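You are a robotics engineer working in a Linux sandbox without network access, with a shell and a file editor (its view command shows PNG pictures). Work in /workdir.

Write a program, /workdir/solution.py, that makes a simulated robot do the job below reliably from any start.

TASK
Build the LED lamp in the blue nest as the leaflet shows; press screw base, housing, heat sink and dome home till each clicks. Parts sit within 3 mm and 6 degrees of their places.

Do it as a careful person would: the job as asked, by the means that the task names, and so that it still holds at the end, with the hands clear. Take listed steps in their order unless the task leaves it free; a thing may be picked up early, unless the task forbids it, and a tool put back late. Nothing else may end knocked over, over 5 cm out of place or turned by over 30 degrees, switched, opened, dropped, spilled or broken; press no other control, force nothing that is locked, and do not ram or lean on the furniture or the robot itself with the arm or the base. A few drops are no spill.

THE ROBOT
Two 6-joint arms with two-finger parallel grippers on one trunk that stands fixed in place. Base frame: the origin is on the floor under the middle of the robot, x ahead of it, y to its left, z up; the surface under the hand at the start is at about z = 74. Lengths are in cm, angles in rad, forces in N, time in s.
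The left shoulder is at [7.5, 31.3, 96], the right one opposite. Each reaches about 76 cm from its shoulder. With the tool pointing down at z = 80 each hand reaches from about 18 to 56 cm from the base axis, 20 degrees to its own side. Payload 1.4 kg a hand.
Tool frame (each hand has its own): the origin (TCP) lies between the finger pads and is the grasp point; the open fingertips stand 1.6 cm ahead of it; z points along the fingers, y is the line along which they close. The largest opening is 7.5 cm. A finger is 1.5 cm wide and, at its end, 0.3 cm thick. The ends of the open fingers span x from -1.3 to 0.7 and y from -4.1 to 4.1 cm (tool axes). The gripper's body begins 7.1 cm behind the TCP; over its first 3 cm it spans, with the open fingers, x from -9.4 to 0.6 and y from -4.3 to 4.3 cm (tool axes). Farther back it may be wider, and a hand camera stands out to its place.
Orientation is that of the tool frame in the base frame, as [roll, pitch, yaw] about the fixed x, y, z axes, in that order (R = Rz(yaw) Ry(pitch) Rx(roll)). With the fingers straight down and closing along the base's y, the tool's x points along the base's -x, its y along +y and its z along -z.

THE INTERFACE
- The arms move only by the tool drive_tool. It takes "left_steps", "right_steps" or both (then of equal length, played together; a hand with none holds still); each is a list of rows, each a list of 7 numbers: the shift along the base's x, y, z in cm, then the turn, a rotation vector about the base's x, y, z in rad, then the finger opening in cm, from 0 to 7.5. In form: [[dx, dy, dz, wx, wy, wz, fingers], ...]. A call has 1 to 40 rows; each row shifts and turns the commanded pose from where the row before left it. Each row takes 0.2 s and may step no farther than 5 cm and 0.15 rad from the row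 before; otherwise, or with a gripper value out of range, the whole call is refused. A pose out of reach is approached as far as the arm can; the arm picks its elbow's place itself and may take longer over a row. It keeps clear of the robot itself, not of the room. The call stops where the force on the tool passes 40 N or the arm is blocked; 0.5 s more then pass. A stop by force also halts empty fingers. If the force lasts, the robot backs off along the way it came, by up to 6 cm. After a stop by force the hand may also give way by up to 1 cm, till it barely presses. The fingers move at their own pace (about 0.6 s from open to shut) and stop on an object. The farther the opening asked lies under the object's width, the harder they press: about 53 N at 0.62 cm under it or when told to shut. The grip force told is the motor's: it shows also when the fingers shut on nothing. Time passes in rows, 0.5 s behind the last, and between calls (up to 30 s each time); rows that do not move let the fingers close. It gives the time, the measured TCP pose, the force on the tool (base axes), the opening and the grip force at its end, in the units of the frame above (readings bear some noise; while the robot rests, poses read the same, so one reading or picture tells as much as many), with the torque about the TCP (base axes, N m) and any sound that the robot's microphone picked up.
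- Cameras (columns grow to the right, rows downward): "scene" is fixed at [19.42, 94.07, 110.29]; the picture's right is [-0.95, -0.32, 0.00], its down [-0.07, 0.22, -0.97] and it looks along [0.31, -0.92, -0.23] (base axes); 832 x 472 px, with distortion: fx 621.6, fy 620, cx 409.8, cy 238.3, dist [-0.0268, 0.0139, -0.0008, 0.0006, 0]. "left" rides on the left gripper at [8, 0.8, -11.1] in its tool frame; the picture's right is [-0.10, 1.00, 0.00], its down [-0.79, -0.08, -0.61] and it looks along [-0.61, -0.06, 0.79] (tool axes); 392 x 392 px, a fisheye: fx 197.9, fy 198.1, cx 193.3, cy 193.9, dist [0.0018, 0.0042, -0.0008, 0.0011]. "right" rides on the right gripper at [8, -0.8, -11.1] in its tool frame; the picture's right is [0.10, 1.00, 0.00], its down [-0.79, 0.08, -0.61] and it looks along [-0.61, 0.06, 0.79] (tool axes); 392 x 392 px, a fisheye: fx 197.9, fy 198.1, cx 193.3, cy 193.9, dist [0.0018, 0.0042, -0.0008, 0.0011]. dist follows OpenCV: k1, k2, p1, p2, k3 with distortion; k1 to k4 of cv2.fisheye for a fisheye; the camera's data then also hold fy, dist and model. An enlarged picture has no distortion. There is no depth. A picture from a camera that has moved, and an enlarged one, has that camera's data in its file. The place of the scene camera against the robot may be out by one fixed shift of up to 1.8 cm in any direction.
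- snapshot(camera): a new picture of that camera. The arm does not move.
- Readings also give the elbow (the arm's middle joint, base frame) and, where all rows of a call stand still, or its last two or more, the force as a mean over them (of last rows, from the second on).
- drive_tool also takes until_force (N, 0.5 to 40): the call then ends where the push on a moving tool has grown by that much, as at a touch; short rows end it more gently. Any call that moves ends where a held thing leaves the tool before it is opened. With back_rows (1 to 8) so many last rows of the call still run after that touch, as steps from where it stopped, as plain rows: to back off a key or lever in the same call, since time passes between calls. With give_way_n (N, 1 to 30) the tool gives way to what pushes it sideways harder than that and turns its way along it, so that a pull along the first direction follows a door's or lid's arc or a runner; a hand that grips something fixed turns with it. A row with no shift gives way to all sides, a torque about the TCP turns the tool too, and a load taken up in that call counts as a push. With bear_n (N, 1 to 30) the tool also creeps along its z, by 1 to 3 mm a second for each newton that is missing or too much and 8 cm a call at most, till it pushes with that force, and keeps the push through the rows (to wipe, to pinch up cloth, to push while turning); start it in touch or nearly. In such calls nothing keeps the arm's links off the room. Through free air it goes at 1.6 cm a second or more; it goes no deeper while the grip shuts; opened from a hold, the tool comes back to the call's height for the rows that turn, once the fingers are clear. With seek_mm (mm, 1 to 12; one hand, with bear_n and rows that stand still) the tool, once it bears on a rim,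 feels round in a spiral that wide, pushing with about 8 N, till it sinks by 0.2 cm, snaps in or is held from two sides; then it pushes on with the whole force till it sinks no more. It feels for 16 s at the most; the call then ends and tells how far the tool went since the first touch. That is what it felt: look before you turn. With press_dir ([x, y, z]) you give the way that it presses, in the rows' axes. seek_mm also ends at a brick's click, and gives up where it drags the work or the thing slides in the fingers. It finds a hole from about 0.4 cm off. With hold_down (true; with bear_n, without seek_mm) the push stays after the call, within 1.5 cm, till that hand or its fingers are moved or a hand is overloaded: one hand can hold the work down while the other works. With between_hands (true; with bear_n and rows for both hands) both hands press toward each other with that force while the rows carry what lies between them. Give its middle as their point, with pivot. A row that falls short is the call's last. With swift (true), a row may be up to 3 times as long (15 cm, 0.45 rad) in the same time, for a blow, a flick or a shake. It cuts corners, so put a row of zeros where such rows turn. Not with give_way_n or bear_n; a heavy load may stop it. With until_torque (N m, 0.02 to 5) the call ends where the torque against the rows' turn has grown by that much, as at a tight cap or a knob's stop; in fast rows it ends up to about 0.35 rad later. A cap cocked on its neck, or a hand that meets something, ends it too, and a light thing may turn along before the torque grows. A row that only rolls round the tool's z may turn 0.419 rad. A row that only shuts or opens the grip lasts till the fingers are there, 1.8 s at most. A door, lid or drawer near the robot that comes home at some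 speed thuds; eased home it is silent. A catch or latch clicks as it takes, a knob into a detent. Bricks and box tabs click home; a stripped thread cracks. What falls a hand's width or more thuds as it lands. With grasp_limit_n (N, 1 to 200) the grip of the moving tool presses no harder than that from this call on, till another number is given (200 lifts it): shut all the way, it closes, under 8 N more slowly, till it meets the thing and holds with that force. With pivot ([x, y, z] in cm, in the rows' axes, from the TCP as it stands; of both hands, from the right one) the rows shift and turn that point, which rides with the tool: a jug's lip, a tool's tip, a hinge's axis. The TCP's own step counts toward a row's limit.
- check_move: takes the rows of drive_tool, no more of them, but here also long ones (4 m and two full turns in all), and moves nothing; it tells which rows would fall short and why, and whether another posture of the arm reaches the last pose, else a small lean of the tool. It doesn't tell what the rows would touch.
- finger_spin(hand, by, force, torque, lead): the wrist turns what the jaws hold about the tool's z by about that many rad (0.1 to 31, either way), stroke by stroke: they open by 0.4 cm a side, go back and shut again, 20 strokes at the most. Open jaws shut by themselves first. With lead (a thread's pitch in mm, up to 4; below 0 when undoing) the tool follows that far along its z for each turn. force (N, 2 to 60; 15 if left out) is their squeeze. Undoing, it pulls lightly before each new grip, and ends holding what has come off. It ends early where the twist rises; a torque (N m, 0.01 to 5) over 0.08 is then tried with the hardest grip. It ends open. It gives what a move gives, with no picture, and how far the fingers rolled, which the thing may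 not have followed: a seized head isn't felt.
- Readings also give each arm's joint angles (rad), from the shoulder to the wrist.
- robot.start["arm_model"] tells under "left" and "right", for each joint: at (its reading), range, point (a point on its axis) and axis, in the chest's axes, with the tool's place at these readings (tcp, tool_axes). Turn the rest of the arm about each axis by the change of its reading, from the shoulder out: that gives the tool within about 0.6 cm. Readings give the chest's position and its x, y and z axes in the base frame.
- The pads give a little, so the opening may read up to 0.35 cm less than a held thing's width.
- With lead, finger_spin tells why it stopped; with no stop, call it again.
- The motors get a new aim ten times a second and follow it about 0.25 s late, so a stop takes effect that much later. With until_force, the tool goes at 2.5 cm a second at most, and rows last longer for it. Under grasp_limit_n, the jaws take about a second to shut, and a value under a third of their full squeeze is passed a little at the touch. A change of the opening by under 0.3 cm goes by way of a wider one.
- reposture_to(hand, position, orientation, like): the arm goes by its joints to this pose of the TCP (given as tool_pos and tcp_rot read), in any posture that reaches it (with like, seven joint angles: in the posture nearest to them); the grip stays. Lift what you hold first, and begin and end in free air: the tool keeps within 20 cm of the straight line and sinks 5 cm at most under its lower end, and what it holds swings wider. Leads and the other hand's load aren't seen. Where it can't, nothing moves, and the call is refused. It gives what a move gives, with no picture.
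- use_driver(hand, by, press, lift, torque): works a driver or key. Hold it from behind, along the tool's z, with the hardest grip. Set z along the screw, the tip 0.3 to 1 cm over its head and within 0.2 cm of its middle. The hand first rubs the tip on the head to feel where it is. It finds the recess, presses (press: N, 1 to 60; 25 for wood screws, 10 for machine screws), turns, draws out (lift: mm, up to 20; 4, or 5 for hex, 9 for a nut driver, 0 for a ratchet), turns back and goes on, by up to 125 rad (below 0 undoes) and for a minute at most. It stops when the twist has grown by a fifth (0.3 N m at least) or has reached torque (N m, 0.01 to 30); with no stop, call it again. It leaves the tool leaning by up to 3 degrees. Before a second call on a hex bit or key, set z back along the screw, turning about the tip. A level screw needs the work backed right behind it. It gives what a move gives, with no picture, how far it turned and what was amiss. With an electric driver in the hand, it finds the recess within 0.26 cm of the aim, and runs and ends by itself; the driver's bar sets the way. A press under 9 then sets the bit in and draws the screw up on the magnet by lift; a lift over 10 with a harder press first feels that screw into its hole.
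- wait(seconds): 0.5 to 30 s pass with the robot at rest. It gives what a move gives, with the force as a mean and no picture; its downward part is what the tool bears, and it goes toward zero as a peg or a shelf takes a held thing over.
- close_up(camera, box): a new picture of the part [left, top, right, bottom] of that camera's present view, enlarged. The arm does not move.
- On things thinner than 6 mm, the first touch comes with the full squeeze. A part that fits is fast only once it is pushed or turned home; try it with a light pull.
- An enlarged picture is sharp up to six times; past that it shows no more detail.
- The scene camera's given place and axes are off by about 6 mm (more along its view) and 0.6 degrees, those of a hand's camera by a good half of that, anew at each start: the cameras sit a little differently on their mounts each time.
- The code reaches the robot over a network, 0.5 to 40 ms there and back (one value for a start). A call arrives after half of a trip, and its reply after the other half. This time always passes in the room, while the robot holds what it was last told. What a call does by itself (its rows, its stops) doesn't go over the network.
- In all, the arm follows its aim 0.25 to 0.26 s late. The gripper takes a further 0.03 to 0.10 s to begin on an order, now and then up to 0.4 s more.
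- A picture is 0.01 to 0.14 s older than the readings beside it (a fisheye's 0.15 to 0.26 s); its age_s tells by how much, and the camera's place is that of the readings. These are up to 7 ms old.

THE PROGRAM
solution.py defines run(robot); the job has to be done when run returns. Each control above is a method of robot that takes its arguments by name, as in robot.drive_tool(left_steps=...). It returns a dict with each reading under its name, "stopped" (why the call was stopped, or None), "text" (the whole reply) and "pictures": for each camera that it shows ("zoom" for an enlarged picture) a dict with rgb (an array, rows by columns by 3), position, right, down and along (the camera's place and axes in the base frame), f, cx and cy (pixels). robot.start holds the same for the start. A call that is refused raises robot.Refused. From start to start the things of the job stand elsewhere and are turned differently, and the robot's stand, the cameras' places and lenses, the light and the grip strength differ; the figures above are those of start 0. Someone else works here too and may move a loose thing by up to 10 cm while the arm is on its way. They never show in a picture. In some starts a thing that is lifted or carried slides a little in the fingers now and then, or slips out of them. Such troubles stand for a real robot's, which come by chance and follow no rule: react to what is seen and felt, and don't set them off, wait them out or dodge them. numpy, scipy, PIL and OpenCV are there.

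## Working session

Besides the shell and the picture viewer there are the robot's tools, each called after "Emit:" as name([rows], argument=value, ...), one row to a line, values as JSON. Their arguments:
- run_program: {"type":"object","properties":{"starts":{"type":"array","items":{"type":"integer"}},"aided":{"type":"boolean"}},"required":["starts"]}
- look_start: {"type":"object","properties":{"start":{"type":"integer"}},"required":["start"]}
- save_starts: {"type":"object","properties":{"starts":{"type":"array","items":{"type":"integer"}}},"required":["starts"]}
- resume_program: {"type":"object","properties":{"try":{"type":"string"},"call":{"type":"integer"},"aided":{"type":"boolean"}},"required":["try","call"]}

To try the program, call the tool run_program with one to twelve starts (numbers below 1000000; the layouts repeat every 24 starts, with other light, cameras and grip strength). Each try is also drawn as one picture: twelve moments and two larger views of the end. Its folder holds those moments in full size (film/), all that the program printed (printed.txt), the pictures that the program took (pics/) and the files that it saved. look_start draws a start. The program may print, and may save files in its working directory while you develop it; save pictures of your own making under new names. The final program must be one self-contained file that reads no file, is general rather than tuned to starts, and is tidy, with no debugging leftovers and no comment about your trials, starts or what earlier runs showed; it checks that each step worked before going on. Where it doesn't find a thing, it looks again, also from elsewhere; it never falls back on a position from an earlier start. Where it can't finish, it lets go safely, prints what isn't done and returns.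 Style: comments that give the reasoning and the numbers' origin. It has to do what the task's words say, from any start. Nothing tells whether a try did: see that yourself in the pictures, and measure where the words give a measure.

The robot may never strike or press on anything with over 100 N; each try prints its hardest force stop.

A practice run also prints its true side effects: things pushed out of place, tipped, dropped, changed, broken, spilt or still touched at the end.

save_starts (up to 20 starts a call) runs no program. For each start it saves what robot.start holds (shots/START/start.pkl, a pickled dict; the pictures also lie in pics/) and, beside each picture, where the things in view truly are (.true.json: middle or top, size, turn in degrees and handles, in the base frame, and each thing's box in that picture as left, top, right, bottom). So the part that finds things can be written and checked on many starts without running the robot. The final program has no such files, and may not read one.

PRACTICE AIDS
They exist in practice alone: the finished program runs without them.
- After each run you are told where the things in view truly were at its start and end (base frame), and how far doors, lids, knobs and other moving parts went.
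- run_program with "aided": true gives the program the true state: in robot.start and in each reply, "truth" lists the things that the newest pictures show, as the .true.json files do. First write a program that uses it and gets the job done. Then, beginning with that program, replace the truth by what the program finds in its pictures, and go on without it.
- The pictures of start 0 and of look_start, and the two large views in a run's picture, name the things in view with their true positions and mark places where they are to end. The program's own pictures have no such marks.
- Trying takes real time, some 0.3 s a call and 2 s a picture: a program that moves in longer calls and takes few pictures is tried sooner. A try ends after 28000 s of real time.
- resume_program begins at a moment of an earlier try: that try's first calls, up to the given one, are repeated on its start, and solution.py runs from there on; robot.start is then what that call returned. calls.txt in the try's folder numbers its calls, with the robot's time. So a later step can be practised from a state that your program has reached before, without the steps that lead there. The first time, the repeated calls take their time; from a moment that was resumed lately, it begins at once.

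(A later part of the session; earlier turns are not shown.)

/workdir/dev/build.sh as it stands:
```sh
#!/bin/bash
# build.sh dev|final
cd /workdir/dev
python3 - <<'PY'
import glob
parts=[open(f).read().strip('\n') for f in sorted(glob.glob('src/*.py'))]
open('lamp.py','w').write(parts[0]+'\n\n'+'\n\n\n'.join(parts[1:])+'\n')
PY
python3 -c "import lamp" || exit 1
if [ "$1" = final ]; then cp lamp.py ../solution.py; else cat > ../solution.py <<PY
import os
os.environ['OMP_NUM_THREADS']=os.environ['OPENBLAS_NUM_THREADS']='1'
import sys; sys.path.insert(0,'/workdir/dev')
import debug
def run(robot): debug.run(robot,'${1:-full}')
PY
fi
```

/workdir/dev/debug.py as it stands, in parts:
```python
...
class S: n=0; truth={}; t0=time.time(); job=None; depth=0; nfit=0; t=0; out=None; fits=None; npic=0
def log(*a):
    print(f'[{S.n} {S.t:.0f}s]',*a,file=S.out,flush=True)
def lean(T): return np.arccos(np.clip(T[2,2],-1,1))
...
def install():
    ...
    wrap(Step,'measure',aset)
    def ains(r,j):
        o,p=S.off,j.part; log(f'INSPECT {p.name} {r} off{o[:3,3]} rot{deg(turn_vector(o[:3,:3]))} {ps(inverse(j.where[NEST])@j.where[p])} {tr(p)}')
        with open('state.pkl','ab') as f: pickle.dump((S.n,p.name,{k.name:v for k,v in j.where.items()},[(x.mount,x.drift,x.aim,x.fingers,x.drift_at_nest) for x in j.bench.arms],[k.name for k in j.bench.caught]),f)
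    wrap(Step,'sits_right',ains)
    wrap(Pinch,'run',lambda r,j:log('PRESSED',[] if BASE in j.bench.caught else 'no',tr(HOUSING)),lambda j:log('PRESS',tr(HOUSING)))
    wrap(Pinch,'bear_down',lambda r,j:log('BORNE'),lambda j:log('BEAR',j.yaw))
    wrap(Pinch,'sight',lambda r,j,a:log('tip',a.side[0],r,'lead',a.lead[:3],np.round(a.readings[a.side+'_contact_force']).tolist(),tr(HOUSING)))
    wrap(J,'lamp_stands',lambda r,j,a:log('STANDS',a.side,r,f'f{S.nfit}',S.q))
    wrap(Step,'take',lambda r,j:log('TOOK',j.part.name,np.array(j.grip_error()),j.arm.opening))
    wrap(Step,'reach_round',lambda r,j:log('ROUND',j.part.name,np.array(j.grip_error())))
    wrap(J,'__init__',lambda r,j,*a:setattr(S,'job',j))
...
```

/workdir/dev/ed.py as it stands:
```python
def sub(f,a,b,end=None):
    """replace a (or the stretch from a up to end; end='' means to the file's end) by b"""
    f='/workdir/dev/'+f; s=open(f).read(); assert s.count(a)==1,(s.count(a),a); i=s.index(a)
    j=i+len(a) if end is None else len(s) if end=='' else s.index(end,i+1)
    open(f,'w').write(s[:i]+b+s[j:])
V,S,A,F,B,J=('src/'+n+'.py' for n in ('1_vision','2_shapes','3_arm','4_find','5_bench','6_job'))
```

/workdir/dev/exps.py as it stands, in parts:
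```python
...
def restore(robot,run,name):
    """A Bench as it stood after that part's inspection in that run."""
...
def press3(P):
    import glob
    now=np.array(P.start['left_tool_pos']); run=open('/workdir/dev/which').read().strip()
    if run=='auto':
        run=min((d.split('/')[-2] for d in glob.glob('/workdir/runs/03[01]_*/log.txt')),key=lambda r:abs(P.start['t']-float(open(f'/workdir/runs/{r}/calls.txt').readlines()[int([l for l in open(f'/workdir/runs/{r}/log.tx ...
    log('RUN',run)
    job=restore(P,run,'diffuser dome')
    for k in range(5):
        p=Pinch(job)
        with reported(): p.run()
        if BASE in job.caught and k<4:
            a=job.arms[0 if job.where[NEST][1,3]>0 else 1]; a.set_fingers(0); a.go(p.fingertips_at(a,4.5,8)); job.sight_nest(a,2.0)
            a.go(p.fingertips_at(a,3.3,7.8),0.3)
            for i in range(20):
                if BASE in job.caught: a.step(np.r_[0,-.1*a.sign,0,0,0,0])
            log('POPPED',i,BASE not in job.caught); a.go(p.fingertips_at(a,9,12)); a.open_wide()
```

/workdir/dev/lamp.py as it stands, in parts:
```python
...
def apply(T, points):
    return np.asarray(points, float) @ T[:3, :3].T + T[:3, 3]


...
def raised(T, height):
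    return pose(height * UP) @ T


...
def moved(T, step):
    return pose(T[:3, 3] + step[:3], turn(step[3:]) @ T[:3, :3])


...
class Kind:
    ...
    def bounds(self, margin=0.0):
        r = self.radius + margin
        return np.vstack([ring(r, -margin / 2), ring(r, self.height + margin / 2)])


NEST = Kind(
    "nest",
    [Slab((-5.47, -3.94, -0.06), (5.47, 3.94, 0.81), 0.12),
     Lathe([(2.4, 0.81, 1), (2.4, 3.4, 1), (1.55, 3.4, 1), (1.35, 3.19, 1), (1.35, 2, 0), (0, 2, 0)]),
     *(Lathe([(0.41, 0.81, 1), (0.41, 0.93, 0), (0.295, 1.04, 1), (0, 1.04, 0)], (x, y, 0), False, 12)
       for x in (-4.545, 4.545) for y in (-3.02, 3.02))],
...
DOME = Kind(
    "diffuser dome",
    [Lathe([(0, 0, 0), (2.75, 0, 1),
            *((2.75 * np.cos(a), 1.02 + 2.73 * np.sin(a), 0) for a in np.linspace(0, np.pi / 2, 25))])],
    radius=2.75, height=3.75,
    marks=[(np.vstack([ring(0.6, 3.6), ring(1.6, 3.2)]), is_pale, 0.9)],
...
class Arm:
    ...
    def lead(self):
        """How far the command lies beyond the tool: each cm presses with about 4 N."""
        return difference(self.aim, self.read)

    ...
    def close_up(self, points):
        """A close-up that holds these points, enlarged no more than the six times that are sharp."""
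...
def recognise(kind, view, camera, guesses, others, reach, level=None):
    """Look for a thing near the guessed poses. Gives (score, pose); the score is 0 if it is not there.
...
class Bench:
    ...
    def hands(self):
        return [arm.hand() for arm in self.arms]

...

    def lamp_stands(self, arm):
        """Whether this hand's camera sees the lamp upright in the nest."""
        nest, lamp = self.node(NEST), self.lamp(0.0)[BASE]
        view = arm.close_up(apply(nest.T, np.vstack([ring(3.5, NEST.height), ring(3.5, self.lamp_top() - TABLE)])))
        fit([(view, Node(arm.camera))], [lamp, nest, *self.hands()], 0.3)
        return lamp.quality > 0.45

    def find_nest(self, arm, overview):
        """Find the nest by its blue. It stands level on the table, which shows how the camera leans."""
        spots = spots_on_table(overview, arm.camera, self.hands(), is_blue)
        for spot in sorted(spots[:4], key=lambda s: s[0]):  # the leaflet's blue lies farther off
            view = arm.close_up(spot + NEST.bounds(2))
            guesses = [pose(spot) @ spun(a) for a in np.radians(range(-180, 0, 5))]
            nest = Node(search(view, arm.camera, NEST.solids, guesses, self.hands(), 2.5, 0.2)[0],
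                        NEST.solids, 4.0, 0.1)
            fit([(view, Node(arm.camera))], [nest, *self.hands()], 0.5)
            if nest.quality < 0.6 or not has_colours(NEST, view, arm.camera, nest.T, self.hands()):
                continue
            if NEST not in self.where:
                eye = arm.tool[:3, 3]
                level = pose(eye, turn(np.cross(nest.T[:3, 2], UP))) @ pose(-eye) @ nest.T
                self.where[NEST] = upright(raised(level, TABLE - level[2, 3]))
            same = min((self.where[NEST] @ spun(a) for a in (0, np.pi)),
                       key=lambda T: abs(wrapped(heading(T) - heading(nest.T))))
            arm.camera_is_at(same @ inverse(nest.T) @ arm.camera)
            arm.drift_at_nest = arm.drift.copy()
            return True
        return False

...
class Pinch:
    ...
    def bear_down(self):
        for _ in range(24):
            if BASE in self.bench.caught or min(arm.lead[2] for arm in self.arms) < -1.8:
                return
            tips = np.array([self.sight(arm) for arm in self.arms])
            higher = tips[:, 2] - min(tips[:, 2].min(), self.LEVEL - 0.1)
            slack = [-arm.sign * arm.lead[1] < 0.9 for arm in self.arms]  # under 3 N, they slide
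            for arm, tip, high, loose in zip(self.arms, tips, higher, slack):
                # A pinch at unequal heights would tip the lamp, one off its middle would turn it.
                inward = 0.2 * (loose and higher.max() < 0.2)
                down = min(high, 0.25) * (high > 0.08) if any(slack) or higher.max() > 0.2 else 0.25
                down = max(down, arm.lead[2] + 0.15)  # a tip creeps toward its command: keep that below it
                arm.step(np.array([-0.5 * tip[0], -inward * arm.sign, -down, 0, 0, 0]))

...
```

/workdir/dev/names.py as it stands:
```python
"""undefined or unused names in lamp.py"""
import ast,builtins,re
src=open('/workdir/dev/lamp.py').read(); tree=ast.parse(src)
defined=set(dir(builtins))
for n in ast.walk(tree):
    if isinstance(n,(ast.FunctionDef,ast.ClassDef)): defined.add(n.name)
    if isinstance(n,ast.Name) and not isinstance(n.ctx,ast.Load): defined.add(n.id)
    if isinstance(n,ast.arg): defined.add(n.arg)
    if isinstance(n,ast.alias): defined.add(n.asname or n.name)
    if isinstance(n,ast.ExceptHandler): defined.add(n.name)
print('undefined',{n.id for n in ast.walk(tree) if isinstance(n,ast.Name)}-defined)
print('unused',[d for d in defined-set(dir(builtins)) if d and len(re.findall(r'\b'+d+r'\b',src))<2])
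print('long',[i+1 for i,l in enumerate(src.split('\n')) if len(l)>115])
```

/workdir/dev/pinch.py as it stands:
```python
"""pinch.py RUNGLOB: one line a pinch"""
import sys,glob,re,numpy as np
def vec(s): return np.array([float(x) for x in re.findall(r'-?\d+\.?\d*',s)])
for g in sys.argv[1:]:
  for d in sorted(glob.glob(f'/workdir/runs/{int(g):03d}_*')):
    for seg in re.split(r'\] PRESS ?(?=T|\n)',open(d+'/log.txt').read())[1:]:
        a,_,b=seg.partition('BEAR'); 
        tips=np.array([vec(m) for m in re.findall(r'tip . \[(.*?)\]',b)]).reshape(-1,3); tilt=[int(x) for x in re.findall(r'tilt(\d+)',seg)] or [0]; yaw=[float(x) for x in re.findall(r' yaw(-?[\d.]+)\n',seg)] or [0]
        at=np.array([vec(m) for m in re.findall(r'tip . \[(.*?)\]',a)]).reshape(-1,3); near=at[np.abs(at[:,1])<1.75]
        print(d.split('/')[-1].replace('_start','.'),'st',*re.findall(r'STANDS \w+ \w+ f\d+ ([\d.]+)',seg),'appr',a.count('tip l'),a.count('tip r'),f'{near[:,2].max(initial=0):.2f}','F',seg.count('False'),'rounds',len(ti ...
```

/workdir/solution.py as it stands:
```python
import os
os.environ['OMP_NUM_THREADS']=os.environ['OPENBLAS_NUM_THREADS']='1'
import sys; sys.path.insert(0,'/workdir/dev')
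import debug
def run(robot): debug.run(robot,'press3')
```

View /tmp/m.png

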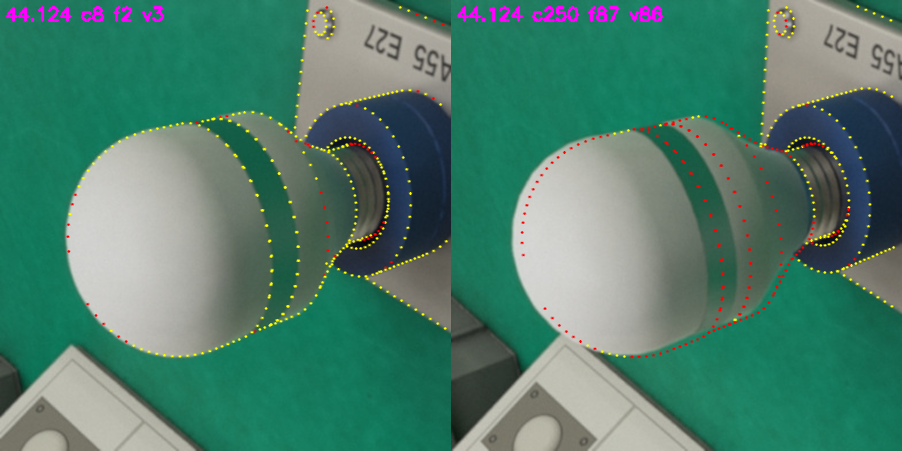

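```bash
cd /workdir/dev && python3 - <<'PY'
from ed import *
sub(B,"    def lamp_stands(self, arm):",'''    def lamp_stands(self, arm):
        """Whether the dome is seen within 1 cm of its place; that far the loose lamp can lean."""
        seat = raised(self.where[NEST], DOME.seat)
        view = arm.close_up(apply(seat, DOME.bounds(1.5)))
        return recognise(DOME, view, arm.camera, [seat], self.hands(), 1.0)[0] > 0.45

''',"    def find_nest(self")
sub('debug.py',"log('STANDS',a.side,r,f'f{S.nfit}',S.q)","log('STANDS',a.side,r,f'f{S.nfit}',S.rec[-1].split(':')[1])")
sub('exps.py',"    job=restore(P,run,'diffuser dome')\n    for k in range(5):","""    job=restore(P,run,'diffuser dome')
    for a in job.arms:
        if np.linalg.norm(a.lead[:3])>2: a.aim=moved(a.read,np.r_[.2,0,.4,0,0,0])
    for k in range(5):""")
PY
./build.sh press3; python3 names.py
```

```text
undefined set()
unused []
long []
```

Emit:
resume_program(try="031_start124", call=557, aided=true)

```text
start 124: the program ran to its end; ended at 1027 s after 423 calls; force stops 0; side effects: none; picture: runs/045_start124/film.png
truly, at the start (base frame, cm): driver sleeve middle [52.2, -5.6, 76.2], turned -127.0 degrees; driver board middle [45.6, 32.3, 77.7], turned -101.0 degrees; diode board middle [46.6, 37.4, 76.3], turned -101.0 degrees; screw base middle [64.2, 6.4, 75.3], turned -175.0 degrees; lamp housing middle [40.6, 12.1, 76.1], turned 91.0 degrees; heat sink middle [38.6, -13.6, 75.0], turned 59.0 degrees; diffuser dome middle [57.7, 6.1, 75.9], turned 18.0 degrees; parts holder middle [45.6, 32.3, 75.0], turned -101.0 degrees
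truly, at the end (base frame, cm): screw base middle [51.0, 10.0, 77.3], turned -175.0 degrees; lamp housing middle [51.0, 10.0, 79.9], turned 95.0 degrees; heat sink middle [51.0, 10.0, 82.5], turned 74.0 degrees; diffuser dome middle [51.0, 10.0, 84.8], turned 15.0 degrees; parts holder middle [45.6, 32.3, 75.0], turned -101.0 degrees; leaflet middle [79.6, 7.1, 87.3], turned -88.0 degrees
real 426s cpu 19s done 7
```

```bash
cd /workdir/dev && python3 pinch.py 45; grep -E "Error|TROUBLE|POPPED|PRESS " ../runs/045*/log.txt | tr '\n' ' '
```

```text
045.124 st 1.00 1.00 appr 6 10 4.08 F 0 rounds 7 z3.80-3.98 x0.24 tilt 4 turn 3.0 snap OK
045.124 st 1.00 0.99 appr 6 8 3.92 F 0 rounds 3 z3.88-4.03 x0.27 tilt 3 turn 1.0 snap OK
045.124 st 0.99 0.99 appr 7 9 4.05 F 0 rounds 17 z3.61-4.25 x0.29 tilt 1 turn 0.0 FAIL
045.124 st 0.96 1.00 appr 6 5 0.00 F 0 rounds 3 z3.91-4.03 x0.11 tilt 1 turn 1.0 snap OK
045.124 st 0.99 0.99 appr 5 5 0.00 F 0 rounds 5 z3.83-4.07 x0.19 tilt 2 turn -3.0 snap OK
[0 565s] PRESS TRUE [51.0, 10.0] z77.9 tilt0 yaw93.0 [92 663s] POPPED 19 True [94 667s] PRESS TRUE [51.0, 10.0] z77.8 tilt0 yaw96.0 [171 758s] POPPED 19 True [173 762s] PRESS TRUE [51.0, 10.0] z77.8 tilt0 yaw97.0 [294 868s] PRESS TRUE [51.0, 10.0] z77.8 tilt0 yaw97.0 [360 951s] POPPED 19 True [362 955s] PRESS TRUE [51.0, 10.0] z77.8 tilt0 yaw98.0 
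```

```bash
cd /workdir/dev && awk '/^\[173 /{p=1} /^\[294 /{p=0} p' ../runs/045*/log.txt | grep -E "tip|BEAR|REPLY" | sed -E 's/ [0-9]+s\]/]/; s/\[ /[/g; s/ +/ /g; s/,//g; s/\.0\b//g; s/([^0-9])0\./\1./g; s/TRUE//' | tail -42
```

```text
[207] tip r [.17 -2.57 4.31] lead [.18 .27 -.08] [-3 -3 0]  [51 10] z77.8 tilt0 yaw97
[209] tip r [-.00 -2.16 3.91] lead [.16 .32 -.17] [-2 -1 1]  [51 10] z77.8 tilt0 yaw97
[211] tip r [.08 -1.88 3.99] lead [.25 .36 .16] [-3 -2 0]  [51 10] z77.8 tilt0 yaw97
[213] tip r [.03 -1.67 3.72] lead [.12 .26 -.25] [-6 -3 1]  [51 10] z77.8 tilt0 yaw97
[215] tip r [-.01 -1.68 3.72] lead [.15 .38 .39] [-9 -4 2]  [51 10] z77.8 tilt0 yaw97
[217] tip r [-.15 -1.69 3.67] lead [.26 .33 .65] [5 2 -2]  [51 10] z77.8 tilt0 yaw97
[219] tip r [-.03 -1.66 4.05] lead [.45 .13 .61] [6 2 -0]  [51 10] z77.8 tilt0 yaw97
[219] BEAR .2
[220] tip l [.06 1.67 4.02] lead [.11 -.21 .15] [0 0 -1]  [51 10] z77.8 tilt0 yaw97
[221] tip r [-.03 -1.67 4.05] lead [.45 .13 .61] [6 2 -0]  [51 10] z77.8 tilt0 yaw97
[224] tip l [.27 1.61 4.05] lead [-.07 -.17 -.18] [0 1 -0]  [51 10] z77.8 tilt1 yaw98
[225] tip r [.23 -1.57 4.25] lead [.32 .22 -.19] [-9 -4 1]  [51 10] z77.8 tilt1 yaw98
[228] tip l [.06 1.65 3.84] lead [-.03 -.24 -.13] [0 1 0]  [51 10.1] z77.7 tilt1 yaw98
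[229] tip r [.29 -1.54 4.16] lead [.19 .08 -.43] [4 1 0]  [51 10.1] z77.7 tilt1 yaw98
[232] tip l [-.03 1.66 3.75] lead [.04 -.23 -.06] [1 0 -0]  [51 10] z77.8 tilt0 yaw98
[233] tip r [.10 -1.63 3.78] lead [.26 .15 -.26] [-1 0 1]  [51 10] z77.8 tilt0 yaw98
[236] tip l [.06 1.63 3.77] lead [.03 -.36 -.16] [-1 0 1]  [51 10] z77.8 tilt0 yaw98
[237] tip r [.18 -1.56 3.81] lead [.24 .22 -.31] [2 0 1]  [51 10] z77.8 tilt0 yaw98
[240] tip l [.09 1.57 3.76] lead [-.04 -.44 -.15] [-0 2 1]  [51 10] z77.8 tilt1 yaw97
[241] tip r [.17 -1.56 3.70] lead [.14 .34 -.26] [5 1 -0]  [51 10] z77.8 tilt1 yaw97
[244] tip l [.09 1.57 3.66] lead [-.09 -.63 -.07] [0 1 1]  [51.1 10] z77.8 tilt0 yaw97
[245] tip r [.19 -1.57 3.69] lead [.03 .51 -.27] [9 2 -1]  [51.1 10] z77.8 tilt0 yaw97
[248] tip l [.10 1.56 3.62] lead [-.14 -.80 -.12] [2 2 0]  [51.1 10] z77.8 tilt1 yaw97
[249] tip r [.21 -1.56 3.67] lead [-.06 .72 -.20] [0 -3 -0]  [51.1 10] z77.8 tilt1 yaw97
[252] tip l [.10 1.55 3.62] lead [-.17 -.95 -.15] [2 3 1]  [51.1 10] z77.8 tilt1 yaw97
[253] tip r [.20 -1.57 3.61] lead [-.13 .89 -.09] [-4 -5 2]  [51.1 10] z77.8 tilt1 yaw97
[256] tip l [.10 1.55 3.62] lead [-.22 -.95 -.15] [1 3 1]  [51.1 10] z77.8 tilt1 yaw97
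[257] tip r [.21 -1.56 3.61] lead [-.24 1.09 -.14] [0 -3 2]  [51.1 10] z77.8 tilt1 yaw97
[260] tip l [.10 1.54 3.62] lead [-.27 -.94 -.38] [2 3 1]  [51.1 10] z77.8 tilt1 yaw97
[261] tip r [.21 -1.56 3.61] lead [-.35 1.08 -.39] [2 -3 2]  [51.1 10] z77.8 tilt1 yaw97
[264] tip l [.10 1.54 3.62] lead [-.31 -.94 -.61] [1 3 3]  [51.1 10] z77.8 tilt1 yaw97
[265] tip r [.20 -1.56 3.61] lead [-.44 1.08 -.63] [2 -3 3]  [51.1 10] z77.8 tilt1 yaw97
[268] tip l [.10 1.55 3.62] lead [-.36 -.95 -.84] [0 4 4]  [51.1 10] z77.8 tilt1 yaw97
[269] tip r [.21 -1.56 3.61] lead [-.53 1.07 -.84] [2 -3 3]  [51.1 10] z77.8 tilt1 yaw97
[272] tip l [.10 1.54 3.62] lead [-.41 -.93 -1.06] [1 3 4]  [51.1 10] z77.8 tilt1 yaw97
[273] tip r [.21 -1.56 3.61] lead [-.62 1.06 -1.06] [1 -5 4]  [51.1 10] z77.8 tilt1 yaw97
[276] tip l [.10 1.54 3.62] lead [-.45 -.93 -1.28] [1 5 4]  [51.1 10] z77.8 tilt1 yaw97
[277] tip r [.21 -1.56 3.61] lead [-.71 1.03 -1.28] [3 -5 7]  [51.1 10] z77.8 tilt1 yaw97
[280] tip l [.10 1.54 3.62] lead [-.49 -.92 -1.52] [0 4 6]  [51.1 10] z77.8 tilt1 yaw97
[281] tip r [.21 -1.56 3.61] lead [-.80 1.04 -1.51] [3 -4 6]  [51.1 10] z77.8 tilt1 yaw97
[284] tip l [.10 1.55 3.61] lead [-.54 -.93 -1.75] [-2 5 6]  [51.1 10] z77.8 tilt1 yaw98
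[285] tip r [.21 -1.56 3.61] lead [-.88 1.02 -1.77] [0 -6 6]  [51.1 10] z77.8 tilt1 yaw98
```

```bash
cd /workdir/dev && python3 - <<'PY'
from ed import *
sub(J,"            higher = tips[:, 2] - min(",'''            if tips[:, 2].max() < 3.65:
                return
            # A tip creeps toward its command, so a command above it counts as height.
            creep = [max(arm.lead[2] + 0.1, 0) for arm in self.arms]
            higher = tips[:, 2] + creep - min(tips[:, 2].min(), self.LEVEL - 0.1)
''',"            slack = [")
sub(J,"                down = max(down, arm.lead[2] + 0.15)  # a tip creeps toward its command: keep that below it\n","")
PY
echo auto > which; ./build.sh press3; python3 names.py; grep -H "INSPECT diffuser" ../runs/031_start12[169]/log.txt ../runs/030_start10[02]/log.txt | cut -c1-42
```

```text
undefined set()
unused []
long []
../runs/031_start121/log.txt:[474 457s] IN
../runs/031_start126/log.txt:[476 453s] IN
../runs/031_start129/log.txt:[472 446s] IN
../runs/030_start100/log.txt:[541 538s] IN
../runs/030_start102/log.txt:[485 448s] IN
```

Emit:
resume_program(try="031_start124", call=500, aided=true)

```text
start 124: the program ran to its end; ended at 983 s after 454 calls; force stops 0; side effects: none; picture: runs/046_start124/film.png
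truly, at the start (base frame, cm): driver sleeve middle [52.2, -5.6, 76.2], turned -127.0 degrees; driver board middle [45.6, 32.3, 77.7], turned -101.0 degrees; diode board middle [46.6, 37.4, 76.3], turned -101.0 degrees; screw base middle [64.2, 6.4, 75.3], turned -175.0 degrees; lamp housing middle [40.6, 12.1, 76.1], turned 91.0 degrees; heat sink middle [38.6, -13.6, 75.0], turned 59.0 degrees; diffuser dome middle [57.7, 6.1, 75.9], turned 18.0 degrees; parts holder middle [45.6, 32.3, 75.0], turned -101.0 degrees
truly, at the end (base frame, cm): screw base middle [51.0, 10.0, 77.3], turned -171.0 degrees; lamp housing middle [51.0, 10.0, 79.9], turned 99.0 degrees; heat sink middle [51.0, 10.0, 82.5], turned 77.0 degrees; diffuser dome middle [51.0, 10.0, 84.8], turned 19.0 degrees; parts holder middle [45.6, 32.3, 75.0], turned -101.0 degrees; leaflet middle [79.6, 7.1, 87.3], turned -88.0 degrees
real 455s cpu 20s done 7
```

Emit:
resume_program(try="031_start126", call=476, aided=true)

```text
start 126: the program ran to its end; ended at 926 s after 417 calls; force stops 0; side effects: none; picture: runs/047_start126/film.png
truly, at the start (base frame, cm): driver sleeve middle [48.7, -17.2, 76.2], turned 99.0 degrees; driver board middle [38.4, 24.4, 77.7], turned -63.0 degrees; diode board middle [36.1, 29.0, 76.3], turned -63.0 degrees; screw base middle [54.0, 1.4, 75.3], turned -164.0 degrees; lamp housing middle [62.9, 16.5, 76.1], turned 38.0 degrees; heat sink middle [38.0, 8.3, 75.0], turned -52.0 degrees; diffuser dome middle [62.1, -1.7, 75.9], turned -120.0 degrees; parts holder middle [38.4, 24.4, 75.0], turned -63.0 degrees
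truly, at the end (base frame, cm): driver sleeve middle [50.9, 10.0, 81.0], turned 92.0 degrees; driver board middle [50.9, 10.1, 81.7], turned -88.0 degrees; diode board middle [50.9, 10.1, 84.1], turned -89.0 degrees; screw base middle [51.0, 10.0, 77.3], turned -144.0 degrees; lamp housing middle [51.0, 10.0, 79.9], turned 32.0 degrees; heat sink middle [51.0, 10.0, 82.5], turned -38.0 degrees; diffuser dome middle [51.0, 10.0, 84.8], turned -123.0 degrees; parts holder middle [38.3, 24.4, 75.0], turned -64.0 degrees; leaflet middle [80.7, 4.3, 87.3], turned -88.0 degrees
real 408s cpu 19s done 7
```

Emit:
resume_program(try="031_start129", call=472, aided=true)

```text
start 129: the program ran to its end; ended at 901 s after 386 calls; force stops 0; side effects: none; picture: runs/048_start129/film.png
truly, at the start (base frame, cm): driver sleeve middle [39.5, -11.9, 76.2], turned 34.0 degrees; driver board middle [40.2, 6.4, 77.7], turned -107.0 degrees; diode board middle [41.8, 11.4, 76.3], turned -107.0 degrees; screw base middle [32.1, -10.9, 75.3], turned 55.0 degrees; lamp housing middle [56.1, 9.2, 76.1], turned -43.0 degrees; heat sink middle [49.9, -20.7, 75.0], turned -103.0 degrees; diffuser dome middle [51.2, -38.0, 75.9], turned 152.0 degrees; parts holder middle [40.2, 6.4, 75.0], turned -107.0 degrees
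truly, at the end (base frame, cm): driver sleeve middle [50.9, -5.0, 81.0], turned 86.0 degrees; driver board middle [50.9, -5.0, 81.7], turned -94.0 degrees; diode board middle [50.9, -5.0, 84.1], turned -95.0 degrees; screw base middle [51.0, -5.0, 77.3], turned 45.0 degrees; lamp housing middle [51.0, -5.0, 79.9], turned -60.0 degrees; heat sink middle [51.0, -5.0, 82.5], turned -90.0 degrees; diffuser dome middle [51.0, -5.0, 84.8], turned -172.0 degrees; parts holder middle [40.2, 6.4, 75.0], turned -107.0 degrees; leaflet middle [79.8, 4.7, 87.3], turned -91.0 degrees
real 384s cpu 17s done 7
```

```bash
cd /workdir/dev; python3 pinch.py 46 47 48; grep -hE "Error|TROUBLE|RUN|PRESS |BEAR" ../runs/04[678]*/log.txt | sed -E 's/^\[[^]]*\] //; s/TRUE.*z7/z7/; s/ yaw.*//' | tr '\n' ' '
```

```text
046.124 st 1.00 1.00 appr 5 10 3.89 F 0 rounds 6 z3.89-4.06 x0.32 tilt 1 turn 2.0 snap OK
046.124 st 0.99 1.00 appr 7 11 4.25 F 0 rounds 7 z3.70-4.07 x0.21 tilt 2 turn -1.0 snap OK
046.124 st 1.00 1.00 appr 5 12 4.06 F 0 rounds 8 z3.68-4.13 x0.30 tilt 1 turn 1.0 snap OK
046.124 st 0.99 0.99 appr 5 6 3.92 F 0 rounds 4 z3.72-3.95 x0.23 tilt 2 turn 0.0 snap OK
046.124 st 1.00 0.99 appr 8 9 4.11 F 0 rounds 9 z3.72-4.18 x0.28 tilt 0 turn 3.0 snap OK
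047.126 st 0.97 0.99 appr 5 6 0.00 F 0 rounds 5 z3.67-4.07 x0.13 tilt 2 turn 2.0 snap OK
047.126 st 1.00 0.97 appr 9 5 4.16 F 0 rounds 6 z3.78-4.17 x0.14 tilt 2 turn 0.0 snap OK
047.126 st 1.00 1.00 appr 5 7 4.09 F 0 rounds 5 z3.96-4.07 x0.18 tilt 1 turn 0.0 snap OK
047.126 st 1.00 0.97 appr 5 9 4.06 F 0 rounds 10 z3.62-4.12 x0.22 tilt 1 turn -1.0 snap OK
047.126 st 0.99 0.99 appr 7 6 3.98 F 0 rounds 6 z3.68-4.04 x0.16 tilt 2 turn 1.0 snap OK
048.129 st 0.99 1.00 appr 5 5 0.00 F 0 rounds 6 z3.92-4.11 x0.14 tilt 4 turn -2.0 snap OK
048.129 st 0.99 1.00 appr 5 6 4.02 F 0 rounds 5 z3.79-4.02 x0.14 tilt 1 turn -1.0 snap OK
048.129 st 0.97 1.00 appr 9 6 3.96 F 0 rounds 8 z3.63-4.08 x0.19 tilt 1 turn 1.0 snap OK
048.129 st 0.99 1.00 appr 6 5 3.92 F 0 rounds 3 z3.82-4.04 x0.17 tilt 0 turn -1.0 snap OK
048.129 st 0.99 1.00 appr 6 5 4.07 F 0 rounds 5 z3.82-4.07 x0.05 tilt 1 turn 0.0 snap OK
RUN 031_start124 PRESS z77.8 tilt0 BEAR 0.2 PRESS z77.8 tilt0 BEAR 0.2 PRESS z77.8 tilt0 BEAR 0.2 PRESS z77.8 tilt0 BEAR 0.2 PRESS z77.8 tilt0 BEAR 0.16 RUN 031_start126 PRESS z77.8 tilt0 BEAR 0.16 PRESS z77.8 tilt0 BEAR 0.16 PRESS z77.8 tilt0 BEAR 0.16 PRESS z77.8 tilt0 BEAR 0.16 PRESS z77.8 tilt0 BEAR 0.16 RUN 031_start129 PRESS z77.8 tilt0 BEAR 0.04 PRESS z77.8 tilt0 BEAR 0.04 PRESS z77.8 tilt0 BEAR 0.04 PRESS z77.8 tilt0 BEAR 0.04 PRESS z77.8 tilt0 BEAR 0.04 
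```

```bash
cd /workdir/dev && ./build.sh full && python3 names.py && cp -r src /tmp/src_049
```

```text
undefined set()
unused []
long []
```

Emit:
run_program(starts=[144,145,146,147,148,149,150,151,152,153,154,155], aided=true)

```text
start 144: the program ran to its end; ended at 568 s after 570 calls; force stops 0; side effects: none; picture: runs/049_start144/film.png
truly, at the start (base frame, cm): driver sleeve middle [56.1, 6.1, 76.2], turned -142.0 degrees; driver board middle [52.2, 27.2, 77.7], turned -110.0 degrees; diode board middle [53.9, 32.1, 76.3], turned -110.0 degrees; screw base middle [32.2, 14.1, 75.3], turned 134.0 degrees; lamp housing middle [46.1, 13.4, 76.1], turned 85.0 degrees; heat sink middle [37.6, -4.6, 75.0], turned -111.0 degrees; diffuser dome middle [44.8, -16.3, 75.9], turned -89.0 degrees
truly, at the end (base frame, cm): driver sleeve middle [51.0, 5.0, 81.0], turned -91.0 degrees; driver board middle [51.0, 5.0, 81.7], turned 88.0 degrees; screw base middle [51.0, 5.0, 77.3], turned 128.0 degrees; lamp housing middle [51.0, 5.0, 79.9], turned 83.0 degrees; heat sink middle [51.0, 5.0, 82.5], turned -93.0 degrees; diffuser dome middle [51.0, 5.0, 84.8], turned -73.0 degrees; parts holder middle [52.1, 27.2, 75.0], turned -110.0 degrees
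Trouble: the screw base is not where it was seen.
The lamp is built; all four catches hold.
real 874s cpu 48s done 7

start 145: the program ran to its end; ended at 540 s after 533 calls; force stops 0; side effects: none; picture: runs/049_start145/film.png
truly, at the start (base frame, cm): driver sleeve middle [33.8, -28.3, 76.2], turned -19.0 degrees; driver board middle [48.8, 15.6, 77.7], turned -103.0 degrees; diode board middle [49.9, 20.7, 76.3], turned -103.0 degrees; screw base middle [26.4, 16.2, 75.3], turned 82.0 degrees; lamp housing middle [47.0, -25.2, 76.1], turned 115.0 degrees; heat sink middle [33.7, 2.6, 75.0], turned -5.0 degrees; diffuser dome middle [26.7, -9.1, 75.9], turned -170.0 degrees; parts holder middle [48.8, 15.6, 75.0], turned -103.0 degrees; leaflet middle [69.2, -6.5, 87.3], turned -98.0 degrees
truly, at the end (base frame, cm): driver sleeve middle [46.0, -5.0, 81.0], turned 87.0 degrees; diode board middle [45.9, -5.0, 84.1], turned -94.0 degrees; screw base middle [46.0, -5.0, 77.3], turned 104.0 degrees; lamp housing middle [46.0, -5.0, 79.9], turned 140.0 degrees; heat sink middle [46.0, -5.0, 82.5], turned -33.0 degrees; diffuser dome middle [46.0, -5.0, 84.8], turned 155.0 degrees; parts holder middle [48.8, 15.6, 75.0], turned -103.0 degrees
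Trouble: the heat sink is not where it was seen.
The lamp is built; all four catches hold.
real 843s cpu 45s done 7

start 146: the program ran to its end; ended at 516 s after 529 calls; force stops 0; side effects: none; picture: runs/049_start146/film.png
truly, at the start (base frame, cm): driver sleeve middle [58.6, 6.5, 76.2], turned 54.0 degrees; driver board middle [49.7, 23.1, 77.7], turned -98.0 degrees; diode board middle [50.4, 28.2, 76.3], turned -98.0 degrees; screw base middle [40.1, -7.2, 75.3], turned 163.0 degrees; lamp housing middle [46.1, -15.8, 76.1], turned 50.0 degrees; heat sink middle [31.4, -3.4, 75.0], turned 56.0 degrees; diffuser dome middle [37.8, 8.3, 75.9], turned -123.0 degrees; parts holder middle [49.7, 23.1, 75.0], turned -98.0 degrees
truly, at the end (base frame, cm): driver sleeve middle [46.0, -0.1, 81.0], turned 92.0 degrees; driver board middle [46.0, -0.1, 81.7], turned -88.0 degrees; diode board middle [46.0, -0.1, 84.1], turned -89.0 degrees; screw base middle [46.0, 0.0, 77.3], turned 168.0 degrees; lamp housing middle [46.0, 0.0, 79.9], turned 68.0 degrees; heat sink middle [46.0, 0.0, 82.5], turned 50.0 degrees; diffuser dome middle [46.0, 0.0, 84.8], turned -125.0 degrees; parts holder middle [49.7, 23.1, 75.0], turned -98.0 degrees
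The lamp is built; all four catches hold.
real 778s cpu 42s done 7

start 147: the program ran to its end; ended at 512 s after 506 calls; force stops 0; side effects: none; picture: runs/049_start147/film.png
truly, at the start (base frame, cm): driver sleeve middle [29.4, -26.7, 76.2], turned 151.0 degrees; driver board middle [53.2, 12.6, 77.7], turned -123.0 degrees; diode board middle [56.0, 17.0, 76.3], turned -123.0 degrees; screw base middle [42.0, 8.7, 75.3], turned 168.0 degrees; lamp housing middle [45.4, -18.2, 76.1], turned 97.0 degrees; heat sink middle [36.6, -14.7, 75.0], turned 82.0 degrees; diffuser dome middle [53.7, -23.1, 75.9], turned 177.0 degrees; parts holder middle [53.2, 12.6, 75.0], turned -123.0 degrees
truly, at the end (base frame, cm): driver sleeve middle [46.0, -5.0, 81.0], turned 92.0 degrees; driver board middle [46.0, -5.0, 81.7], turned 92.0 degrees; diode board middle [46.0, -5.0, 84.1], turned -90.0 degrees; screw base middle [46.0, -5.0, 77.3], turned 157.0 degrees; lamp housing middle [46.0, -5.0, 79.9], turned 109.0 degrees; heat sink middle [46.0, -5.0, 82.5], turned 86.0 degrees; diffuser dome middle [46.0, -5.0, 84.8], turned -159.0 degrees; parts holder middle [53.2, 12.6, 75.0], turned -123.0 degrees
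The lamp is built; all four catches hold.
real 814s cpu 42s done 7

start 148: the program ran to its end; ended at 491 s after 555 calls; force stops 0; side effects: none; picture: runs/049_start148/film.png
truly, at the start (base frame, cm): driver sleeve middle [52.2, -5.6, 76.2], turned -127.0 degrees; driver board middle [45.6, 32.3, 77.7], turned -101.0 degrees; diode board middle [46.6, 37.4, 76.3], turned -101.0 degrees; screw base middle [64.2, 6.4, 75.3], turned -175.0 degrees; lamp housing middle [40.6, 12.1, 76.1], turned 91.0 degrees; heat sink middle [38.6, -13.6, 75.0], turned 59.0 degrees; diffuser dome middle [57.7, 6.1, 75.9], turned 18.0 degrees; parts holder middle [45.6, 32.3, 75.0], turned -101.0 degrees
truly, at the end (base frame, cm): driver sleeve middle [51.1, 10.0, 81.0], turned -90.0 degrees; driver board middle [51.0, 10.0, 81.7], turned 90.0 degrees; diode board middle [46.6, 37.3, 76.3], turned -101.0 degrees; screw base middle [51.0, 10.0, 77.3], turned -178.0 degrees; lamp housing middle [51.0, 10.0, 79.9], turned 93.0 degrees; heat sink middle [38.6, -13.6, 75.0], turned 59.0 degrees; diffuser dome middle [57.6, 0.3, 75.9], turned 18.0 degrees; parts holder middle [45.6, 32.2, 75.0], turned -101.0 degrees
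Trouble: the driver board is not to be made out at the lamp.
Trouble: the driver board is not to be made out at the lamp.
Trouble: the driver board is not to be made out at the lamp.
Trouble: the driver board is not where it was seen.
Trouble: the driver board is not where it was seen.
Trouble: the driver board is not where it was seen.
Trouble: the driver board is not where it was seen.
Trouble: the driver board is not where it was seen.
Trouble: the driver board is not where it was seen.
Trouble: the driver board is not where it was seen.
Trouble: the driver board could not be seated.
Not home: screw base, driver board, heat sink, diode board, diffuser dome.
real 839s cpu 76s done 3

start 149: the program ran to its end; ended at 512 s after 501 calls; force stops 0; side effects: none; picture: runs/049_start149/film.png
truly, at the start (base frame, cm): driver sleeve middle [57.8, 4.6, 76.2], turned 119.0 degrees; driver board middle [49.2, 25.3, 77.7], turned -99.0 degrees; diode board middle [50.1, 30.4, 76.3], turned -99.0 degrees; screw base middle [31.0, 2.5, 75.3], turned 7.0 degrees; lamp housing middle [46.6, -9.8, 76.1], turned 3.0 degrees; heat sink middle [30.4, -8.6, 75.0], turned 0.0 degrees; diffuser dome middle [34.4, 9.5, 75.9], turned 63.0 degrees; parts holder middle [49.2, 25.3, 75.0], turned -99.0 degrees
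truly, at the end (base frame, cm): driver sleeve middle [46.0, 5.0, 81.0], turned 90.0 degrees; driver board middle [46.0, 4.9, 81.7], turned 90.0 degrees; diode board middle [45.9, 5.0, 84.1], turned -91.0 degrees; screw base middle [46.0, 5.0, 77.3], turned 22.0 degrees; lamp housing middle [46.0, 5.0, 79.9], turned 15.0 degrees; heat sink middle [46.0, 5.0, 82.5], turned -1.0 degrees; diffuser dome middle [46.0, 5.0, 84.8], turned 66.0 degrees; parts holder middle [49.2, 25.3, 75.0], turned -99.0 degrees
The lamp is built; all four catches hold.
real 815s cpu 41s done 7

start 150: the program ran to its end; ended at 511 s after 533 calls; force stops 0; side effects: none; picture: runs/049_start150/film.png
truly, at the start (base frame, cm): driver sleeve middle [48.7, -17.2, 76.2], turned 99.0 degrees; driver board middle [38.4, 24.4, 77.7], turned -63.0 degrees; diode board middle [36.1, 29.0, 76.3], turned -63.0 degrees; screw base middle [54.0, 1.4, 75.3], turned -164.0 degrees; lamp housing middle [62.9, 16.5, 76.1], turned 38.0 degrees; heat sink middle [38.0, 8.3, 75.0], turned -52.0 degrees; diffuser dome middle [62.1, -1.7, 75.9], turned -120.0 degrees; parts holder middle [38.4, 24.4, 75.0], turned -63.0 degrees
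truly, at the end (base frame, cm): driver sleeve middle [51.0, 10.0, 81.0], turned 91.0 degrees; driver board middle [51.0, 10.0, 81.7], turned -89.0 degrees; diode board middle [51.1, 9.9, 84.1], turned -90.0 degrees; screw base middle [51.0, 10.0, 77.3], turned -145.0 degrees; lamp housing middle [51.0, 10.0, 79.9], turned 29.0 degrees; heat sink middle [51.0, 10.0, 82.5], turned -39.0 degrees; diffuser dome middle [51.0, 10.0, 84.8], turned -123.0 degrees; parts holder middle [38.4, 24.4, 75.0], turned -63.0 degrees
The lamp is built; all four catches hold.
real 828s cpu 42s done 7

start 151: the program ran to its end; ended at 514 s after 532 calls; force stops 0; side effects: none; picture: runs/049_start151/film.png
truly, at the start (base frame, cm): driver sleeve middle [39.8, 11.0, 76.2], turned -155.0 degrees; driver board middle [54.0, 19.7, 77.7], turned -118.0 degrees; diode board middle [56.4, 24.3, 76.3], turned -118.0 degrees; screw base middle [54.2, -20.7, 75.3], turned -148.0 degrees; lamp housing middle [40.1, -24.2, 76.1], turned -67.0 degrees; heat sink middle [46.2, -13.0, 75.0], turned -129.0 degrees; diffuser dome middle [30.8, 2.6, 75.9], turned -105.0 degrees
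truly, at the end (base frame, cm): driver sleeve middle [46.0, -0.1, 81.0], turned -90.0 degrees; driver board middle [46.0, -0.1, 81.7], turned 90.0 degrees; diode board middle [46.0, 0.0, 84.1], turned -90.0 degrees; screw base middle [46.0, 0.0, 77.3], turned -121.0 degrees; lamp housing middle [46.0, 0.0, 79.9], turned -37.0 degrees; heat sink middle [46.0, 0.0, 82.5], turned -115.0 degrees; diffuser dome middle [46.0, 0.0, 84.8], turned -93.0 degrees; parts holder middle [54.0, 19.7, 75.0], turned -118.0 degrees
The lamp is built; all four catches hold.
real 773s cpu 42s done 7

start 152: the program ran to its end; ended at 614 s after 611 calls; force stops 0; side effects: none; picture: runs/049_start152/film.png
truly, at the start (base frame, cm): driver sleeve middle [55.2, 3.8, 76.2], turned -13.0 degrees; driver board middle [49.0, 24.4, 77.7], turned -89.0 degrees; diode board middle [49.0, 29.6, 76.3], turned -89.0 degrees; screw base middle [56.4, 24.3, 75.3], turned 88.0 degrees; lamp housing middle [34.6, -8.5, 76.1], turned 50.0 degrees; heat sink middle [54.0, -17.3, 75.0], turned -99.0 degrees; diffuser dome middle [47.6, -8.5, 75.9], turned 100.0 degrees; parts holder middle [49.0, 24.4, 75.0], turned -89.0 degrees
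truly, at the end (base frame, cm): driver sleeve middle [46.0, 4.9, 81.0], turned -88.0 degrees; driver board middle [46.0, 4.9, 81.7], turned -88.0 degrees; diode board middle [46.0, 4.9, 84.1], turned -89.0 degrees; screw base middle [46.0, 5.0, 77.3], turned 69.0 degrees; lamp housing middle [46.0, 5.0, 79.9], turned 57.0 degrees; heat sink middle [46.0, 5.0, 82.5], turned -45.0 degrees; diffuser dome middle [46.0, 5.0, 84.8], turned 116.0 degrees; parts holder middle [49.0, 24.4, 75.0], turned -90.0 degrees
Trouble: the fingers get no good hold of the driver sleeve.
Trouble: the right arm was stopped: stopped in row 10 (right hand): the held thing left the tool; the commanded pose is now the measured one.
Trouble: the heat sink has slipped out of the fingers.
The lamp is built; all four catches hold.
real 858s cpu 46s done 7

start 153: the program ran to its end; ended at 513 s after 524 calls; force stops 0; side effects: none; picture: runs/049_start153/film.png
truly, at the start (base frame, cm): driver sleeve middle [39.5, -11.9, 76.2], turned 34.0 degrees; driver board middle [40.2, 6.4, 77.7], turned -107.0 degrees; diode board middle [41.8, 11.4, 76.3], turned -107.0 degrees; screw base middle [32.1, -10.9, 75.3], turned 55.0 degrees; lamp housing middle [56.1, 9.2, 76.1], turned -43.0 degrees; heat sink middle [49.9, -20.7, 75.0], turned -103.0 degrees; diffuser dome middle [51.2, -38.0, 75.9], turned 152.0 degrees; parts holder middle [40.2, 6.4, 75.0], turned -107.0 degrees
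truly, at the end (base frame, cm): driver sleeve middle [51.0, -5.0, 81.0], turned 88.0 degrees; driver board middle [51.0, -5.0, 81.7], turned -93.0 degrees; diode board middle [51.0, -5.0, 84.1], turned -93.0 degrees; screw base middle [51.0, -5.0, 77.3], turned 47.0 degrees; lamp housing middle [51.0, -5.0, 79.9], turned -59.0 degrees; heat sink middle [51.0, -5.0, 82.5], turned -87.0 degrees; diffuser dome middle [51.0, -5.0, 84.8], turned -170.0 degrees; parts holder middle [40.2, 6.4, 75.0], turned -107.0 degrees
The lamp is built; all four catches hold.
real 823s cpu 42s done 7

start 154: the program ran to its end; ended at 516 s after 520 calls; force stops 0; side effects: none; picture: runs/049_start154/film.png
truly, at the start (base frame, cm): driver sleeve middle [45.5, -9.9, 76.2], turned 47.0 degrees; driver board middle [43.7, 21.7, 77.7], turned -119.0 degrees; diode board middle [46.2, 26.3, 76.3], turned -119.0 degrees; screw base middle [63.1, 7.5, 75.3], turned -155.0 degrees; lamp housing middle [63.2, -1.8, 76.1], turned 23.0 degrees; heat sink middle [34.4, -18.7, 75.0], turned -59.0 degrees; diffuser dome middle [44.3, -17.4, 75.9], turned 97.0 degrees; parts holder middle [43.7, 21.7, 75.0], turned -119.0 degrees
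truly, at the end (base frame, cm): driver sleeve middle [51.0, 0.0, 81.0], turned 94.0 degrees; driver board middle [51.0, -0.1, 81.7], turned 94.0 degrees; diode board middle [50.9, 0.0, 84.1], turned -87.0 degrees; screw base middle [51.0, 0.0, 77.3], turned -166.0 degrees; lamp housing middle [51.0, 0.0, 79.9], turned 29.0 degrees; heat sink middle [51.0, 0.0, 82.5], turned -49.0 degrees; diffuser dome middle [51.0, 0.0, 84.8], turned 113.0 degrees; parts holder middle [43.7, 21.7, 75.0], turned -119.0 degrees
The lamp is built; all four catches hold.
real 770s cpu 40s done 7

start 155: the program ran to its end; ended at 533 s after 558 calls; force stops 0; side effects: none; picture: runs/049_start155/film.png
truly, at the start (base frame, cm): driver sleeve middle [53.2, -33.8, 76.2], turned -72.0 degrees; driver board middle [35.1, 15.6, 77.7], turned -57.0 degrees; diode board middle [32.2, 19.9, 76.3], turned -57.0 degrees; screw base middle [31.0, -16.4, 75.3], turned -35.0 degrees; lamp housing middle [54.1, -25.9, 76.1], turned 111.0 degrees; heat sink middle [53.2, 6.9, 75.0], turned 127.0 degrees; diffuser dome middle [54.8, -11.8, 75.9], turned -88.0 degrees; parts holder middle [35.1, 15.6, 75.0], turned -57.0 degrees
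truly, at the end (base frame, cm): driver sleeve middle [46.0, -5.0, 81.0], turned -85.0 degrees; driver board middle [46.0, -5.1, 81.7], turned -86.0 degrees; diode board middle [46.0, -5.0, 84.1], turned -87.0 degrees; screw base middle [46.0, -5.0, 77.3], turned -49.0 degrees; lamp housing middle [46.0, -5.0, 79.9], turned 142.0 degrees; heat sink middle [46.0, -5.0, 82.5], turned 142.0 degrees; diffuser dome middle [46.0, -5.0, 84.8], turned -64.0 degrees; parts holder middle [35.1, 15.5, 75.0], turned -57.0 degrees
The lamp is built; all four catches hold.
real 850s cpu 45s done 7
```

```bash
cd /workdir/dev; python3 summ.py 49; python3 pinch.py 49
```

```text
144 <21 T>; bas 8/6; hou 15x2/8P; sle 11/8n; boa 7/12n off0.16; sin 6/9; dio 7/9; dom 6/10; press
145 bas 6/7; hou 7/8P off0.12; sle 11/8; boa 6/14n off0.12; <260 T>; sin 8/11; dio 7/8; dom 12/10; press
146 bas 6/8; hou 8x2/9P off0.11; sle 13x2/8; boa 9/15 off0.12; sin 6/12; dio 7/10; dom 6/8; press
147 bas 5/8; hou 7/8P; sle 10/8; boa 10/13 off0.11; sin 5/10; dio 6/11; dom 6/9; press
148 bas 5/9; hou 18x2/9; sle 10/9; <343 T>; boa!362 13/17nnnnnnnnnnnnn off2.05 jump0.46; <429 T>; <445 T>; <462 T>; <476 T>; <491 T>; <506 T>; <520 T>; <535 T>; <550 T>; <554 T>
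149 bas 6/7n; hou 6/7P; sle 10/9 L3; boa 9/14 off0.19; sin 7/12; dio 6/9n; dom 5/9; press
150 bas 5/12n; hou 7/8P; sle 9/6; boa 7/13n; sin 8/10; dio 5/11 off0.12; dom 14x2/11; press
151 bas!73 7x2/8P off0.13; bas 0/12; hou 6/7P; sle 8/8; boa 5/14; sin 5/12; dio 6/8; dom 6/9; press
152 bas 12x2/10; hou 7/11P off0.11; <194 T>; sle 25x4/9; boa 7/12; <354 STOP>; <354 T>; <356 T>; sin 13x3/15; dio 6/7; dom 5/8; press
153 bas 5/7; hou 5/8P; sle 10/11; boa 8/11; sin 8/12; dio 5/14; dom 9/7; press
154 bas 11x2/7; hou 10x2/8P; sle 11/9n; boa 7/13n; sin 5/11; dio 5/6; dom 8/10; press
155 bas 7/8; hou 6/7; sle 11x2/10; boa 6/15; sin 16x2/11P; dio 7/11n; dom 9/12; press
049.144 st 0.93 0.75 appr 10 5 4.04 F 0 rounds 8 z3.85-4.12 x0.18 tilt 5 turn 0.0 snap OK
049.145 st 0.93 0.97 appr 5 8 3.93 F 0 rounds 5 z3.83-4.04 x0.30 tilt 2 turn -3.0 snap OK
049.146 st 0.99 1.00 appr 7 7 4.07 F 0 rounds 6 z3.85-4.15 x0.22 tilt 2 turn 0.0 snap OK
049.147 st 0.97 0.98 appr 6 8 4.09 F 0 rounds 6 z3.87-4.09 x0.16 tilt 3 turn -1.0 snap OK
049.149 st 0.94 1.00 appr 5 9 4.18 F 0 rounds 4 z3.99-4.10 x0.30 tilt 2 turn 0.0 snap OK
049.150 st 0.99 0.99 appr 7 6 3.94 F 0 rounds 7 z3.82-4.09 x0.24 tilt 1 turn 2.0 snap OK
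049.151 st 1.00 1.00 appr 5 5 3.89 F 0 rounds 6 z3.79-4.00 x0.20 tilt 1 turn 0.0 snap OK
049.152 st 1.00 1.00 appr 6 6 3.95 F 0 rounds 6 z3.76-3.98 x0.19 tilt 1 turn 3.0 snap OK
049.153 st 0.99 0.99 appr 9 5 4.12 F 0 rounds 8 z3.74-4.21 x0.22 tilt 1 turn -1.0 snap OK
049.154 st 0.99 0.99 appr 5 8 4.11 F 0 rounds 7 z3.78-4.08 x0.17 tilt 2 turn 1.0 snap OK
049.155 st 0.99 1.00 appr 7 5 3.92 F 0 rounds 6 z3.94-4.02 x0.17 tilt 2 turn 3.0 snap OK
```

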